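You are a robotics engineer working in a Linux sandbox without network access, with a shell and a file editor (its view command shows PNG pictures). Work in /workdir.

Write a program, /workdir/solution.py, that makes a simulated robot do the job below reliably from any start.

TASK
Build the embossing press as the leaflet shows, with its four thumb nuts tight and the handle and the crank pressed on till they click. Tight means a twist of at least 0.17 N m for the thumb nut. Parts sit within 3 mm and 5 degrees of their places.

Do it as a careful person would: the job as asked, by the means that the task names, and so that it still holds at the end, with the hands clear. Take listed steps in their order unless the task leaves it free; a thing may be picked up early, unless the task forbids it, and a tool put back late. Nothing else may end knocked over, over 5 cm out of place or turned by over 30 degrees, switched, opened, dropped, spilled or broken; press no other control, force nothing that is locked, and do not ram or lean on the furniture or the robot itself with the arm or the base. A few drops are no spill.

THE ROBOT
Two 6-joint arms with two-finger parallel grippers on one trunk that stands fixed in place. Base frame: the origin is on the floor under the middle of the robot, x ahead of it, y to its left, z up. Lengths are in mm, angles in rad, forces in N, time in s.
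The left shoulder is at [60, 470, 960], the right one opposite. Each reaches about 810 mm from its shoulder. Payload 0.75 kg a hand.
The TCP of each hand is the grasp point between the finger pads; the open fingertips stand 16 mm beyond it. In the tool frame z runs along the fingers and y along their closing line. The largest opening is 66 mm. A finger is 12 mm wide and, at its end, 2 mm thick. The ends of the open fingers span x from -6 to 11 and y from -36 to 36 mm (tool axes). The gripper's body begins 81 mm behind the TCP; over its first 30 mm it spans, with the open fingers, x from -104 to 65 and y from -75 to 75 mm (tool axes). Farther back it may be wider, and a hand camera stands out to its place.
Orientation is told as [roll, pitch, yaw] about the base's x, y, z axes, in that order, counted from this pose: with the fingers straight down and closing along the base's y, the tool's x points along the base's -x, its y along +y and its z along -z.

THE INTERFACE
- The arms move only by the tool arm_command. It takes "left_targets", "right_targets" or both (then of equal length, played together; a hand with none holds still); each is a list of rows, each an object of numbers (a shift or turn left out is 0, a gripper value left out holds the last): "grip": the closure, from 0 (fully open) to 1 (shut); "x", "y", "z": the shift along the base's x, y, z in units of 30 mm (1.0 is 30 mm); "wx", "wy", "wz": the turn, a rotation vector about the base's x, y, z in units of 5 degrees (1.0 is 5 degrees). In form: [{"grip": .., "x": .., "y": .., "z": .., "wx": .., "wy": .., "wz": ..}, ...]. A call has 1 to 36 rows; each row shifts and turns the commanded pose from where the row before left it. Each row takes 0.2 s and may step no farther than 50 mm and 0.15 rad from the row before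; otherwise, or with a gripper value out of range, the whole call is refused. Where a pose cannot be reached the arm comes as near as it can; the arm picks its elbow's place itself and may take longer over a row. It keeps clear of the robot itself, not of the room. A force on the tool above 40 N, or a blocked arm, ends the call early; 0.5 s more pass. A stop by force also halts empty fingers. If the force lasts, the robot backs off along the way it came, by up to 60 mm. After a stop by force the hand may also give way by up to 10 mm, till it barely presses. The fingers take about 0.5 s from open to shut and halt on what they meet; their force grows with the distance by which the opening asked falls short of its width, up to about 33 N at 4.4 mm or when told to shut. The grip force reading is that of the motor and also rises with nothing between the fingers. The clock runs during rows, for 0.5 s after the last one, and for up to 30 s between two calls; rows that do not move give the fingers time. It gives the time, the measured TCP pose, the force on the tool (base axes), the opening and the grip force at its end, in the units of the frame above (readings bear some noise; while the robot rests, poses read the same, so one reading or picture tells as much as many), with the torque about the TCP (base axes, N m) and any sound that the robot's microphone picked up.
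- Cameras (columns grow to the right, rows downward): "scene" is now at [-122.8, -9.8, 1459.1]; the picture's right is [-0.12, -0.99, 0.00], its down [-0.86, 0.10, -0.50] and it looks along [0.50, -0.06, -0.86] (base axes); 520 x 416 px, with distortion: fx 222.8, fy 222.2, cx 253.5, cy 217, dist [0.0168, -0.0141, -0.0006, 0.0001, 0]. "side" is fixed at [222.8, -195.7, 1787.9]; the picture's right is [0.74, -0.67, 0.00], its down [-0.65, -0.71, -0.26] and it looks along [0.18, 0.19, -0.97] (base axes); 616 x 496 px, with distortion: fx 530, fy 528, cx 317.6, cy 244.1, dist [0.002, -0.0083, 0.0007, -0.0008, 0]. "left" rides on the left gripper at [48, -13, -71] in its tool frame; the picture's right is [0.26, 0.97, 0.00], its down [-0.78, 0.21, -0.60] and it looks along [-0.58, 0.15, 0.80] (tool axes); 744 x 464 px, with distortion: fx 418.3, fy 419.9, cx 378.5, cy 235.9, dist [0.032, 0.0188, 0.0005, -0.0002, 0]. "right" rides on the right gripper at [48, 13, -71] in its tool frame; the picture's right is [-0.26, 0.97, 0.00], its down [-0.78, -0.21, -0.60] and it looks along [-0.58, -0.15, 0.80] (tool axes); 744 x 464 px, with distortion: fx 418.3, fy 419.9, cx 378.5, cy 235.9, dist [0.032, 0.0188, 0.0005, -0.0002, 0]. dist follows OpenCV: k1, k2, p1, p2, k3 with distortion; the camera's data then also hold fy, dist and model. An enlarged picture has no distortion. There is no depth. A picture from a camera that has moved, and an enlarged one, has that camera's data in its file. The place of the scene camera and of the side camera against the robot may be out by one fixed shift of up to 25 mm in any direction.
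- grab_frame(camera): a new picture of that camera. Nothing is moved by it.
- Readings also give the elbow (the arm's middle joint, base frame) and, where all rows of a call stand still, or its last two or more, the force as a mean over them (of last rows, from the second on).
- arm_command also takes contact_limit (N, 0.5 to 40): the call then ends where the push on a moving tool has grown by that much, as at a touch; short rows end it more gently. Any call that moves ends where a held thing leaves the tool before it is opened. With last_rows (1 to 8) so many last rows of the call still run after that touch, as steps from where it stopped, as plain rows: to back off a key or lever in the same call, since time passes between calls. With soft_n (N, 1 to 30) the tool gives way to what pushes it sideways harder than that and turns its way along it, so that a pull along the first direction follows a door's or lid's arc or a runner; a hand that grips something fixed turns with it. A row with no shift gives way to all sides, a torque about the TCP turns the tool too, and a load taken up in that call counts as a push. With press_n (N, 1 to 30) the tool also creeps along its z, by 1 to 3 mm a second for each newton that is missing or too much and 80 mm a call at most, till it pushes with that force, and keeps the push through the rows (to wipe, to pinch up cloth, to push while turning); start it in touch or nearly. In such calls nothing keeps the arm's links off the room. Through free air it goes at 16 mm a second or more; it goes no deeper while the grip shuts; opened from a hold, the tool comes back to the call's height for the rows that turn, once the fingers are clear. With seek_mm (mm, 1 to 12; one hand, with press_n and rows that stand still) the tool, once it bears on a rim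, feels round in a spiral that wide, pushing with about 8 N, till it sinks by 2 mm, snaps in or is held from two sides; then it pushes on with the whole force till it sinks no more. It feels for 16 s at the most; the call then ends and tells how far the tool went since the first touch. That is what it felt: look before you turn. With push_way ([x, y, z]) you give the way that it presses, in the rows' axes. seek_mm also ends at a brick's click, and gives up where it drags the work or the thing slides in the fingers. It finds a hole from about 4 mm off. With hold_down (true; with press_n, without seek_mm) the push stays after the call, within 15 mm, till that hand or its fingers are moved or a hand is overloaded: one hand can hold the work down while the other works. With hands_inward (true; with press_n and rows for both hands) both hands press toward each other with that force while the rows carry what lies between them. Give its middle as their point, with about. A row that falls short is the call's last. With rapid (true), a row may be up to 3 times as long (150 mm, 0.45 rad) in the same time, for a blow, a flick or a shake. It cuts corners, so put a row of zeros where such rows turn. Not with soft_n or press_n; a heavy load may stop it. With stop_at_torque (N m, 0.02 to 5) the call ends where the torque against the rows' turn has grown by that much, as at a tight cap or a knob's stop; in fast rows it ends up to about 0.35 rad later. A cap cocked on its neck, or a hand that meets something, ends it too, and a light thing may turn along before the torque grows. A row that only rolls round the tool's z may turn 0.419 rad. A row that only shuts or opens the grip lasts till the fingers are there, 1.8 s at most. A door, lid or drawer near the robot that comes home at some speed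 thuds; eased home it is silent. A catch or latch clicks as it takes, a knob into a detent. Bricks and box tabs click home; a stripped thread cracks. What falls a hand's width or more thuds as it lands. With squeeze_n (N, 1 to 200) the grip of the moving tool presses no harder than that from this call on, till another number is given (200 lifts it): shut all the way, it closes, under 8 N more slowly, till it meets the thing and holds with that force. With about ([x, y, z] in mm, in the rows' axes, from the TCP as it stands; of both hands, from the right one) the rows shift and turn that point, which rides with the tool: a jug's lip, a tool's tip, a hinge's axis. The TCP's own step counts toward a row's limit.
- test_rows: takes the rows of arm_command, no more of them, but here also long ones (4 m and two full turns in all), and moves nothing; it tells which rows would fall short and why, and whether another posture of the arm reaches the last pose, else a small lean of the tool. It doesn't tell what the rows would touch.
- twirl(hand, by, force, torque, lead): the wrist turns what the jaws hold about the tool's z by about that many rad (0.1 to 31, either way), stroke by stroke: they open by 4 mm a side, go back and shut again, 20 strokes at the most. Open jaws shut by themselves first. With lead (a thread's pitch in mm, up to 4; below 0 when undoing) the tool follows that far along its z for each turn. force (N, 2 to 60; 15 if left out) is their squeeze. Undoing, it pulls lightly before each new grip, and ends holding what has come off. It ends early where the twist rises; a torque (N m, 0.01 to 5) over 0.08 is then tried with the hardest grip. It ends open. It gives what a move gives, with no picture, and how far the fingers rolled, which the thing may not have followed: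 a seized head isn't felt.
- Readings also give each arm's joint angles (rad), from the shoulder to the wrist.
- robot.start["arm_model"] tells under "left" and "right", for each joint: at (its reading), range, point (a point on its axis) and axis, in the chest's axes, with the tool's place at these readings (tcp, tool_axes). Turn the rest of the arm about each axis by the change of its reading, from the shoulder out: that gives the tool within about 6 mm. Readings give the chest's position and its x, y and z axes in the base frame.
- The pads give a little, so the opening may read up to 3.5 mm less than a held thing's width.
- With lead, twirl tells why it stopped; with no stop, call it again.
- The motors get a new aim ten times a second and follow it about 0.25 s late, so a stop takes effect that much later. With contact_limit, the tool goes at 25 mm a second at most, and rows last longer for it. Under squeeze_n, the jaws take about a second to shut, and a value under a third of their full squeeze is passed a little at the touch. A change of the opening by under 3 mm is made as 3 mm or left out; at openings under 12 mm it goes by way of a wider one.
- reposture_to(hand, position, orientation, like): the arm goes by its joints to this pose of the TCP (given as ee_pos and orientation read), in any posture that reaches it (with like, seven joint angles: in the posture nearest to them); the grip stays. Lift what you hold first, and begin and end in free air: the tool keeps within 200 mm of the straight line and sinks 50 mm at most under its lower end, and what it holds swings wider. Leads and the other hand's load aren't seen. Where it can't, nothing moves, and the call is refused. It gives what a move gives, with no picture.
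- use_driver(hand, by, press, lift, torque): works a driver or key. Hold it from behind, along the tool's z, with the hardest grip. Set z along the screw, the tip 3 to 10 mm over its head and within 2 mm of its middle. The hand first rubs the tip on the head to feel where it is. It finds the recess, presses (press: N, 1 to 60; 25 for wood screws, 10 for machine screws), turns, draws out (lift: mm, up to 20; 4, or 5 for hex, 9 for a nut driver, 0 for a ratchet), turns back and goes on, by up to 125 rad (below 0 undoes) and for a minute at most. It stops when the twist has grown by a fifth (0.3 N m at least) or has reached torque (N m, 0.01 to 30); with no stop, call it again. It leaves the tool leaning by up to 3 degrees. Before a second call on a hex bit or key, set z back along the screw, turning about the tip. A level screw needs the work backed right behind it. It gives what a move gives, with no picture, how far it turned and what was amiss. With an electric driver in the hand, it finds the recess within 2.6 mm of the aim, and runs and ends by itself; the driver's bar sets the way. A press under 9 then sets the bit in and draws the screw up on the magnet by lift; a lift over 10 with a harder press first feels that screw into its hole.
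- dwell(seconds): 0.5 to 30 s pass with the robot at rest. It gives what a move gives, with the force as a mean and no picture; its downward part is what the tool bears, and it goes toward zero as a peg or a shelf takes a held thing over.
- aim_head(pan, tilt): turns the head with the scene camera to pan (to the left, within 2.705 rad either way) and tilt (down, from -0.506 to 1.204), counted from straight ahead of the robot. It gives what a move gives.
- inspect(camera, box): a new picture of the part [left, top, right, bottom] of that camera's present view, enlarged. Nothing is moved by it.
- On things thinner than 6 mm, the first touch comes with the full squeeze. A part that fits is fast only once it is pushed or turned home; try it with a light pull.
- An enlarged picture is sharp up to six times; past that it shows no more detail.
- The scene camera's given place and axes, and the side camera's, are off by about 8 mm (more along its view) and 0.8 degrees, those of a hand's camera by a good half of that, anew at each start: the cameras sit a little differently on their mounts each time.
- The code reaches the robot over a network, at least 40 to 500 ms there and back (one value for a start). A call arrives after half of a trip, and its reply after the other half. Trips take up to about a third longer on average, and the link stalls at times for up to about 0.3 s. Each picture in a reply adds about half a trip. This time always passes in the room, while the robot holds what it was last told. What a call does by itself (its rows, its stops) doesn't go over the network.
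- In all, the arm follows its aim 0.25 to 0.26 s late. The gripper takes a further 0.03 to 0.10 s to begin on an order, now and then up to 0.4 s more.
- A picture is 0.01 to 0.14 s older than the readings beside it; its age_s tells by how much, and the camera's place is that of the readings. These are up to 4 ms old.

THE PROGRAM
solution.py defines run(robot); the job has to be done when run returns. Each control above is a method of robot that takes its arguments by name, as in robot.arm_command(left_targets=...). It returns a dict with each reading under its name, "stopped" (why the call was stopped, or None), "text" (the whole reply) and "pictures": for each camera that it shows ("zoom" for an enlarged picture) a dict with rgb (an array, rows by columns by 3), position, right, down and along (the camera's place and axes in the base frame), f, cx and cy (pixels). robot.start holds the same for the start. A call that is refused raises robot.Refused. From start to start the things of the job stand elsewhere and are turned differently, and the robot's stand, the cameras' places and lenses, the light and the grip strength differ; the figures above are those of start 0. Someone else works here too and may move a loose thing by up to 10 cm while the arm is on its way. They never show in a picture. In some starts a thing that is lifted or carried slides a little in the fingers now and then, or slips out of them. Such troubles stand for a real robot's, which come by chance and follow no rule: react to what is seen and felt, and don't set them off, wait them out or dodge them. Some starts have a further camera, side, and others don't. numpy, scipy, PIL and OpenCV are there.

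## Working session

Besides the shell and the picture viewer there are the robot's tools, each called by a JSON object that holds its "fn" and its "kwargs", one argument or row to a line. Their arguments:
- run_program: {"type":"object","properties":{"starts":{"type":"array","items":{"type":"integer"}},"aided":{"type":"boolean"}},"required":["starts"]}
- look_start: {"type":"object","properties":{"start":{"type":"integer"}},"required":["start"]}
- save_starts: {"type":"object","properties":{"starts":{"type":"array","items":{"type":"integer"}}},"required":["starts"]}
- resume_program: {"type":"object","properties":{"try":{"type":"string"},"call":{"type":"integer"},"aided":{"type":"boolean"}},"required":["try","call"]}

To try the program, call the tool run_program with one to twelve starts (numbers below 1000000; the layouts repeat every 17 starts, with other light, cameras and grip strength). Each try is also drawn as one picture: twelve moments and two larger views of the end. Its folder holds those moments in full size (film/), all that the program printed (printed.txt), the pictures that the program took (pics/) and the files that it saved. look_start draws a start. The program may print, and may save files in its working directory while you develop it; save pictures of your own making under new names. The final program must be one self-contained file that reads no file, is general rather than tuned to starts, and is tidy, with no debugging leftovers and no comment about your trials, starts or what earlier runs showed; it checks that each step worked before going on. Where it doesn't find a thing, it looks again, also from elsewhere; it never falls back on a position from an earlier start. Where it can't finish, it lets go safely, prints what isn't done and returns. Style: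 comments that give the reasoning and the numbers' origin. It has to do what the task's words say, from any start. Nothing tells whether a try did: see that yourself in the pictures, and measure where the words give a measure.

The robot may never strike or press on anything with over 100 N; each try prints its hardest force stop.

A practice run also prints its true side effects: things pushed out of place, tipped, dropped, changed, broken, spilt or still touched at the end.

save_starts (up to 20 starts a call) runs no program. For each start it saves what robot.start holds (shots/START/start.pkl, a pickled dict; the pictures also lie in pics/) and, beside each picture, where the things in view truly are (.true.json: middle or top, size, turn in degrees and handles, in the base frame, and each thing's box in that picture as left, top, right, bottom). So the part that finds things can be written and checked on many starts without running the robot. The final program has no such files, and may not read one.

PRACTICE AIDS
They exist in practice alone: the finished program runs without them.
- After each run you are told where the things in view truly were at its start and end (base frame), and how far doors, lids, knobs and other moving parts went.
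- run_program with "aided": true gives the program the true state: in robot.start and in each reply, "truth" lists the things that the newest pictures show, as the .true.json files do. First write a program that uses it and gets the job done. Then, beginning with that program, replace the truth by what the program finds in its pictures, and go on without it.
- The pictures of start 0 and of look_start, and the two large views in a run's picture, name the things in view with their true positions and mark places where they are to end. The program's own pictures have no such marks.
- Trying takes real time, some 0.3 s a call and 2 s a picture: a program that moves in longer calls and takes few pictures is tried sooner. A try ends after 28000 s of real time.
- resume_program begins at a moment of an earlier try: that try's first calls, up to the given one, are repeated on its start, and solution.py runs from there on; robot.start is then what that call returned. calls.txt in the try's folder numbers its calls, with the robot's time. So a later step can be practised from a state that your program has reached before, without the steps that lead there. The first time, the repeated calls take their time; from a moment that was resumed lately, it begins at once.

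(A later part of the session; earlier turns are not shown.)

```bash
cd /workdir; wc -l src/*; cat src/l_fit.py
```

```text
   233 src/a_geom.py
   133 src/b_shapes.py
   321 src/c_vision.py
    72 src/d_chain.py
   115 src/e_belief.py
   218 src/f_arm.py
   122 src/g_sight.py
   129 src/h_survey.py
   314 src/i_plan.py
   373 src/j_hands.py
   135 src/k_base.py
   229 src/l_fit.py
   209 src/m_job.py
  2603 total


# ----------------------------------------------------------------------------------------------
# Fitting a part. The fits have about 0.7 mm of play, so both hands' cameras watch: the holding
# hand's from behind the part, the other's from the side.
# ----------------------------------------------------------------------------------------------

OVERTRAVEL = 3.0        # the arm gives about 1 mm a newton, so this is a light push
# Turns in which a part may also go in: a roller in any, and a feed plate as far as its pins' play allows.
ROLLS = [turn(X * angle * DEG) for angle in (0, -20, 20, -40, 40, -60, 60)]
ENTRIES = {"steel roller": ROLLS, "brass roller": ROLLS,
           "feed plate": [half @ turn(X * angle * DEG) for half in HALF_TURNS for angle in (0, -4, 4)]}

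# Long parts rock in the fingers when one end snags, this far from their middle, so the arm doesn't feel it.
ROCKING = {"steel roller": 54, "brass roller": 54, "bridge": STUD_X}


class Seat:
    """Where a part belongs: at an offset from one guide, or midway between two. It comes in against
    the way, meets the guides at the entry height, hugs one side of them if told to, and is let go
    short of home, by up to the slack more."""

    def __init__(self, kind, guides, offset, entry, short=0.0, slack=2.8, way=Z, facing=ORIGIN, hug=ORIGIN):
        self.kind, self.guides, self.offset, self.entry = kind, guides, np.array(offset, float), entry
        self.short, self.slack, self.way, self.facing, self.hug = short, slack, way, facing, hug
        self.part, self.snaps = None, kind in ("handle", "crank")

    def at(self, height):
        mouths = np.array([apply(guide.T, self.offset + self.way * self.entry) for guide in self.guides])
        along = mouths[-1] - mouths[0] + 1e-3 * self.guides[0].T[:3, 0]
        return flat_pose(*mouths.mean(0), np.arctan2(along[1], along[0])) @ pose(self.way * (height - self.entry))

    @property
    def outward(self):
        return self.at(0)[:3, :3] @ self.way

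    @property
    def hover(self):
        """A height at which the part is clear of the whole press."""
        bottom = apply(self.at(0), corners_of(SHAPES[self.kind]))[:, 2].min()
        return 14 + (TABLE + STUD_TOP - bottom if self.way is Z else self.entry + 6)

    @property
    def height(self):
        return (self.part.T - self.at(0))[:3, 3] @ self.outward

    @property
    def aside(self):
        return norm(np.cross((self.part.T - self.at(0))[:3, 3], self.outward))

    @property
    def tilt(self):
        if "roller" in self.kind:
            return abs(self.part.T[2, 0])
        return np.arccos(min(self.part.T[:3, :3] @ self.way @ self.outward, 1))

    @property
    def lagging_end(self):
        """The height of the part's higher end."""
        return self.height + ROCKING.get(self.kind, 0) * self.tilt

    @property
    def is_guided(self):
        return self.height < self.entry - (6 if self.kind in ROCKING or self.snaps else 2.5)

    def astray(self, T):
        """How far the part's holes and guiding edges, some way out from its middle, are beside those of pose T."""
        keys = 0.7 * corners_of(self.part.solids) * (1 - self.way) * (self.way is Z)
        return norm(np.cross(apply(T, keys) - apply(self.part.T, keys), self.outward)).max()


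class Fitter(Bench):
    def study(self, arm, seat, *moves):
        """Look at the seat and its part with both hands' cameras. Tells whether the part was seen."""
        landmarks = [part for part in self.parts if part.holder is self.base and part.kind in ("frame", "bridge")]
        marks = [mark for mark in dict.fromkeys([self.base, *landmarks, *seat.guides]) if mark is not seat.part]
        for mark in marks:
            self.belief.unsettle(mark, NUDGED / (4 if mark in (self.base, *seat.guides) else 16))
        self.belief.unsettle(seat.part, moves[0])
        region = np.r_[seat.part.corners, apply(seat.at(seat.entry / 2), corners_of(seat.part.solids))]
        views, anchored = [arm.other.camera.look(region, 25), arm.camera.look(region, 35)], False
        for mark in marks:
            anchored |= self.see(views, mark, *[STILL, SHOVED][:2 - anchored], mover=self.base)
        if not anchored:
            self.check_base(arm.other, STILL, SHOVED)
        return self.see(views, seat.part, STILL, *moves[1:])

    def stand_by(self, arm, seat, tools, anew=False):
        """Bring the other hand's camera to bear on the seat, clear of the poses that this arm will take."""
        arm.busy = True
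        self.watch(arm.other, seat.at(seat.entry)[:3, 3], [seat.part, *seat.guides],
                   seat.at(0)[:3, :3] @ seat.facing, arm.postures(np.array(tools))[0], anew)
        arm.busy = False

    def insert(self, arm, seat, turned):
        part, beside = seat.part, ORIGIN
        axes, end = seat.at(0)[:3, :3], seat.short or -OVERTRAVEL
        # A push from below bends the arm away from its shoulder. That slides a part off the near rim
        # into its guides, but wedges it on their far side; so it is led along the near side.
        near = unit(apply(inv(seat.at(0)), arm.chain.shoulder) * (1, 1, 0)) * seat.way[2]

        def goal(height, sway=ORIGIN):
            lead = seat.hug + 1.2 * near * Y if height < seat.entry - 8 else 0.7 * near
            return seat.at(height) @ pose(beside + lead + sway) @ turned @ inv(part.local)

        def wiggle(top, force):
            """Go down criss-cross through the middle, so that the part slips off an edge that it stands on."""
            ways = np.array([rot(seat.way * 2.7 * (row // 2)) @ Y for row in range(18)] + [ORIGIN])
            tools = [goal(height, 1.5 * way) for height, way in zip(np.linspace(top, max(top - 6, end), 19), ways)]
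            arm.play(arm.postures(np.array(tools), arm.q)[0], free=False, push=force * ways @ axes.T)

        def astray(height):
            return seat.astray(goal(height) @ part.local)

        def look():
            if not self.study(arm, seat, *SLIPS):
                raise Trouble(f"the {part.kind} doesn't show in the fingers")

        def centre(height, within):
            """Each move ends about 0.6 mm off at random, so it is repeated till one ends well."""
            for _ in range(6 if height > seat.entry else 2):
                arm.slide(goal(height), pitch=5)
                if astray(height) < within and arm.miss(goal(height)) < 0.8 + within:
                    break

        def stand_by(anew):
            self.stand_by(arm, seat, [goal(seat.entry), goal(0), backed(goal(0), 60)], anew)
            look()

        self.travel(arm, goal(seat.hover))
        stand_by(anew=False)
        if hand_room(self.obstacles(part), goal(seat.short), arm.opening + 2) < -4:
            raise Trouble(f"the {part.kind} has slid in the fingers")
        if seat.hover > seat.entry + 20:
            centre(seat.hover - 6, 1.5)
            centre(seat.entry + 8, 1.5)
            look()
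        height, riddles = seat.entry + 3.5, 0
        for attempt in range(12):
            if attempt % 2 and seat.is_guided:
                wiggle(seat.height, force=2.5)      # the arm is too soft sideways to overcome the friction otherwise
            else:
                if attempt:
                    arm.slide(shifted(arm.T, 3.5 * seat.outward), pitch=2.5, free=False)
                if attempt in (4, 8):       # one camera judges poorly how far away things are
                    stand_by(anew=True)
                centre(height, 0.6)
                look()
                if astray(height) > 0.8 and height > seat.entry:
                    centre(height, 0.6)
                if attempt % 2:
                    wiggle(height - 2, force=0)
            # A snag shows as a lag of the arm. Further in, rubbing adds to that, and a stretched arm lags by itself.
            for height in np.r_[np.arange(height - 9, end + 2, -12), end]:
                arm.slide(goal(height), pitch=2.5, free=False, push=axes @ seat.hug * (height == end))
                if part.kind in ROCKING and height > seat.entry - 10:
                    look()
                if seat.lagging_end > height + (3 if seat.height > seat.entry - 4 else 6.5) + attempt / 3:
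                    break
            look()
            drops_home = attempt > 1 and not seat.snaps and seat.is_guided and seat.lagging_end < 7.5
            if seat.height < seat.short + seat.slack or drops_home:
                return
            # If it snags although it looks centred, the pictures mislead: feel round in a widening spiral.
            riddles += astray(height) < 1.1
            beside = rot(seat.way * 2.4 * riddles) @ Y * 0.55 * np.sqrt(max(riddles - 1, 0))
            height = seat.height + 3.5
        raise Trouble(f"the {part.kind} doesn't go in")

    def sits(self, arm, seat, *moves):
        """Whether the part, which has been let go at its seat, is in it."""
        if not self.study(arm, seat, *moves):
            self.lose(seat.part)
        highest, steepest = (seat.entry - 1.5, 8 * DEG) if seat.snaps else (1.5, 4 * DEG)
        return -8 < seat.height < highest and seat.tilt < steepest and seat.aside < 2.5

    def mount(self, seat):
        """Bring a part into its seat, from wherever an earlier attempt has left it."""
        self.find_lost("base")
        if seat.part and seat.part.holder not in self.arms and seat.aside < 10:
            arm = min(self.arms, key=lambda a: norm(a.chain.shoulder - seat.at(0)[:3, 3]))
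            if seat.part.holder is not self.base:       # it fell right over its seat
                self.belief.put(seat.part, seat.at(0), NUDGED, self.base)
            seat.part.lost = False
            self.look_down(arm, seat.part.middle, 220, self.chance.uniform(-1, 1))
            self.stand_by(arm, seat, [arm.T])
            with suppress(Trouble):
                if self.sits(arm, seat, SLIPS[0], spread(1, 4, 5, 3), spread(4, seat.entry / 2, 10, 8)):
                    return
        self.find_lost(seat.kind)
        parts = [arm.held for arm in self.arms if arm.held] or [seat.part]
        if parts == [None]:
            parts = [part for part in self.of_kind(seat.kind) if part.holder is None]
        likes = ENTRIES.get(seat.kind) or LIKE.get(seat.kind, [np.eye(4)])
        goals = [Halt(seat.at(seat.short) @ like, seat.outward * (seat.hover - seat.short), spare=2) for like in likes]
        arm, halt = self.fetch(parts, goals)
        seat.part = arm.held
        self.insert(arm, seat, likes[goals.index(halt)])
        self.belief.put(seat.part, seat.at(seat.height * seat.snaps), spread(0.6, 0.2, 0.3, 0.8), self.base)
        self.let_go(arm)
        if not self.sits(arm, seat, SLIPS[0] * 9 * seat.snaps, spread(1, 4, 5, 3)):
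            raise Trouble(f"the {seat.kind} doesn't sit")

    def recover(self):
        """After a setback: take the strain off, note a part that has fallen, and draw the hands clear."""
        for arm in self.arms:
            part, has_turned = arm.held, arm.grip_changed
            arm.busy, arm.width = False, arm.opening
            if part and arm.opening < 4:
                self.belief.put(part, part.T, SHOVED)
                part.lost, arm.held = True, None
            with suppress(Trouble):
                arm.relax()
                if arm.held:
                    on_shaft = part.kind == "crank" and norm(apply(inv(self.base.T), part.T[:3, 3]) - (92, 0, 44)) < 12
                    self.lift(arm, self.base.T[:3, 0] if on_shaft else Z)
                    if has_turned or not self.glance(arm.camera, part, *SLIPS):
                        self.set_aside(arm)
                elif arm.opening < WIDEST - 5:
                    self.let_go(arm)
        if self.base and not any(arm.held for arm in self.arms):
            self.base.lost = True       # close views may have been matched to a press that has moved

    def persist(self, step, *arguments):
        for self.setbacks in range(8):
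            with suppress(Trouble):
                return step(*arguments)
            self.recover()
        return step(*arguments)
```

```bash
cd /workdir; cat src/f_arm.py
```

```text
# ----------------------------------------------------------------------------------------------
# The arms.
# ----------------------------------------------------------------------------------------------

# A joint stops this far (rad) short of its aim, and sags by this much for each mm that its load
# stands out. Both come from comparing aims with readings; the rest is learnt move by move.
FRICTION = np.array([2.7, 13.2, 7.6, 3.0, 3.8, 2.5]) / 1e3
SAG = np.array([0, 4.3, 2.8, 3.0, 1.0, 0]) / 1e5
SCATTER = np.array([1.3, 3.0, 4.5, 2.0, 3.5, 2.5]) / 1e3
STIFFNESS = np.array([50, 265, 190, 55, 37, 9.5]) * 1e3      # N mm a rad, from the joints' lag under load
ROW_UNITS = np.array([30, 30, 30, 5 * DEG, 5 * DEG, 5 * DEG])
WIDEST, FULL_SQUEEZE = 66.0, 200


class Trouble(Exception):
    """A step didn't work out; whoever asked for it may try another way."""


class NoWay(Trouble):
    """A move wasn't begun, for lack of reach or room."""


class Refused(Trouble):
    """The robot didn't take a call."""


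class Arm:
    """One arm. Postures q are in the terms of the readings; poses T are true ones.

    The filter's unknowns are the joints' zero errors, the error of the arm's stand, and the
    rounding of the present readings.
    """

    holder = None

    def __init__(self, robot, name, belief):
        self.robot, self.name, self.belief, self.other = robot, name, belief, None
        self.side = 1 if name == "left" else -1
        self.chain = Chain(robot.start["arm_model"][name], robot.start["chest position"])
        self.zeros, self.rounding, self.stand = np.zeros(6), np.zeros(6), np.eye(4)
        # The task gives 2 to 6 degrees at the tool; pictures show that most of it is in the wrist.
        belief.add(self, np.diag(np.r_[[0.012] * 3, [0.04] * 3, [5] * 3, [0.008] * 3, [0] * 6] ** 2))
        self.q, self.squeeze, self.busy, self.clicks = self.chain.at, None, False, 0
        self.held, self.width = None, 0.0       # the part in the fingers, and their opening on it
        self.read(robot.start)
        self.lose_aim()

    def pose_at(self, q):
        return self.stand @ self.chain.pose(q + self.zeros + self.rounding)

    def postures(self, T, like=None):
        """The postures that put the tool at these poses, and the room that each has."""
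        return self.chain.solve(inv(self.stand) @ T, self.zeros + self.rounding, like)

    def reaches(self, T, room=0.03):
        return self.postures(T)[1].min() > room

    def motion(self, point):
        joints = np.kron(np.eye(2), self.stand[:3, :3]) @ self.chain.jacobian(self.q + self.zeros)
        joints = lever(point - self.T[:3, 3]) @ joints
        return np.c_[joints, lever(point - self.chain.shoulder), joints]

    def correct(self, change):
        self.zeros, self.rounding = self.zeros + change[:6], self.rounding + change[12:]
        shoulder = pose(self.chain.shoulder)
        self.stand = stepped(shoulder, change[6:12]) @ inv(shoulder) @ self.stand
        self.T = self.pose_at(self.q)

    def read(self, reply):
        axes = Rotation.from_euler("xyz", reply[self.name + "_orientation"]).as_matrix() @ DOWN
        q = np.array(reply[self.name + "_joint angles"])[MOVING]
        # The pose is given more finely than the angles, so they are trimmed to it.
        miss = step_between(self.chain.pose(q), pose(reply[self.name + "_ee_pos"], axes))
        q = q + np.clip(np.linalg.lstsq(self.chain.jacobian(q), miss, rcond=None)[0], -0.01, 0.01)
        moved = np.abs(q - self.q)
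        if moved.max() > 3e-4:
            # Encoder steps are 1.5 mrad; what the links flex by changes slowly with the posture.
            self.rounding = np.zeros(6)
            self.belief.forget(self.slot[12:], np.eye(6) * 0.0007 ** 2)
            self.belief.loosen(self.slot[:6], np.eye(6) * 0.0012 ** 2 * min(norm(moved), 1))
        self.q, self.T = q, self.pose_at(q)
        self.opening = reply[self.name + "_gripper_width"]
        self.force = np.array(reply[self.name + "_ft_force"])
        self.twist = np.array(reply[self.name + "_wrist_torque"]) @ -axes[:, 2]
        self.reply = reply

    def sag(self, q):
        T, points, axes = self.chain.links(q)
        loads = np.array([points[4]] * 3 + [T[:3, 3]] * 3)
        return SAG * np.cross(axes, loads - points)[:, 2]

    def lose_aim(self):
        self.aim, self.aligned = self.chain.pose(self.q), False
        self.bias, self.bias_doubt = np.zeros(6), 9 * SCATTER ** 2

    def reposture(self, q):
        aim = self.chain.pose(q + self.sag(q))
        position, angles = aim[:3, 3].round(1), Rotation.from_matrix(aim[:3, :3] @ DOWN).as_euler("xyz").round(3)
        self.call("reposture_to", hand=self.name, position=position.tolist(), orientation=angles.tolist(),
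                  like=np.insert(q, 2, 0).tolist())
        self.aim = pose(position, Rotation.from_euler("xyz", angles).as_matrix() @ DOWN)
        self.bias, self.bias_doubt, self.aligned = np.zeros(6), 4 * SCATTER ** 2, True

    def align(self):
        """Rows count from the commanded pose, which no reading tells; a move by the joints sets it anew."""
        with suppress(Refused):     # too near to things; it then waits for another time
            self.reposture(self.q)

    def call(self, control, **arguments):
        try:
            self.read(getattr(self.robot, control)(**arguments))
        except self.robot.Refused as refusal:
            raise Refused(f"the {self.name} arm refused: {refusal}") from None
        self.other.read(self.reply)
        sounds = " ".join(line for line in self.reply["text"].splitlines() if line.startswith("heard"))
        self.clicks += "click" in sounds or "snap" in sounds
        if self.reply["stopped"]:
            for arm in (self, self.other):      # a stop makes the measured poses the commanded ones
                arm.lose_aim()
            raise Trouble(self.reply["stopped"])
        if self.grip_changed:
            raise Trouble(f"the {self.held.kind} has turned in the fingers or left them")

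    @property
    def grip_changed(self):
        return self.held is not None and abs(self.opening - self.width) > 2.5

    def send(self, aims, opening=None, **options):
        """Play rows that lead through these aims of the joints."""
        rows, reached, aim = [], [], self.aim
        for q in aims:
            whole = step_between(aim, self.chain.pose(q))
            count = int(max(norm(whole[:3]) / 48, norm(whole[3:]) / 0.145) / (3 if "rapid" in options else 1)) + 1
            step = np.r_[np.round(whole[:3] / count, 1), np.round(whole[3:] / count, 4)]    # as the robot rounds
            for _ in range(count):
                aim = stepped(aim, step)
                reached.append(aim)
                rows.append(dict(zip(("x", "y", "z", "wx", "wy", "wz"), (step / ROW_UNITS).tolist())))
        if opening is not None:
            rows[0]["grip"] = float(np.clip(1 - opening / WIDEST, 0, 1))
        for first in range(0, len(rows), 36):
            self.call("arm_command", **{self.name + "_targets": rows[first:first + 36]}, **options)
            self.aim = reached[first:first + 36][-1]

    def play(self, path, free=True, push=ORIGIN, **options):
        """Follow postures, aiming ahead by each joint's friction and by its lag under the push (N).
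        A joint that isn't to move is aimed at the middle of its dead band, where friction holds it."""
        path = np.array([self.q] * 3 + list(path))
        ways = np.clip((path[3:] - path[:-3]) / 0.002, -1, 1)
        ways = np.where(np.abs(path[3:] - path[2:-1]) > 0.002, np.sign(path[3:] - path[2:-1]), ways)
        self.send([q + self.sag(q) + self.bias + way * FRICTION + force @ self.chain.jacobian(q)[:3] / STIFFNESS
                   for q, way, force in zip(path[3:], ways, np.broadcast_to(push, (len(ways), 3)))], **options)
        if free:        # what is left over in free air is the arm's own error
            self.bias_doubt += SCATTER ** 2 * (0.1 + 3 * min(norm(path[-1] - path[0]), 1))
            gain = np.abs(ways[-1]) * self.bias_doubt / (self.bias_doubt + SCATTER ** 2)
            self.bias = np.clip(self.bias + gain * (path[-1] - self.q), -0.03, 0.03)
            self.bias_doubt *= 1 - gain
            self.aligned &= np.abs(self.bias).max() < 0.02      # more than friction explains

    def follow(self, path, opening):
        """Play a long way. Rows don't tell how the forearm is to roll where the wrist passes through
        straight, so that stretch is gone by the joints."""
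        wrist = np.array([self.q, *path])[:, 4]
        bent = np.r_[0, np.flatnonzero(np.abs(wrist) > 0.2), len(path)]
        done = 0
        for before, after in zip(bent, bent[1:]):
            if wrist[before] * wrist[after] < 0:
                self.keep_to(path[done:before] or [self.q], opening)
                done = after - 1
                try:
                    self.reposture(path[done])
                except Refused:
                    self.keep_to(path[before:after], opening)
        self.keep_to(path[done:], opening)

    def keep_to(self, path, opening):
        self.play(path, opening=opening)
        if np.abs(self.q - path[-1]).max() > 0.7:
            self.lose_aim()
            self.align()
            raise Trouble(f"the {self.name} arm has left its way")

    def relax(self):
        self.play([self.q], free=False)

    def line(self, start, goal, pitch=12.0, room=0.0):
        """Postures along the straight way from a posture to a pose, about pitch mm apart; None if out of reach."""
        T = self.pose_at(start)
        whole = step_between(T, goal)
        count = int(max(norm(whole[:3]), 200 * norm(whole[3:])) / pitch) + 1
        path, rooms = self.postures(np.array([stepped(T, whole * i / count) for i in range(count + 1)]), start)
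        return list(path[1:]) if rooms[1:].min() > room and np.abs(np.diff(path, axis=0)).max() < 1 else None

    def slide(self, goal, pitch=12.0, **options):
        path = self.line(self.q, goal, pitch, room=-0.1)
        if path is None:
            raise NoWay(f"the {self.name} arm doesn't reach")
        self.play(path, **options)

    def miss(self, goal):
        """How far off the tool is, in mm; a turn counts as it shows 40 mm from the TCP."""
        step = step_between(self.T, goal)
        return max(norm(step[:3] * (1, 1, 0.7)), 40 * norm(step[3:]))

    def settle(self, goal, within):
        """A stretched arm scatters more, so after three tries ever less is asked."""
        for attempt in range(10):
            if self.miss(goal) < within * max(attempt / 2.5, 1):
                break
            self.slide(goal)

    def grip(self, opening, squeeze=None):
        options = {} if squeeze in (None, self.squeeze) else {"squeeze_n": squeeze}
        self.squeeze = squeeze or self.squeeze
        row = {"grip": float(np.clip(1 - opening / WIDEST, 0, 1))}
        self.call("arm_command", **{self.name + "_targets": [row, row]}, **options)
```

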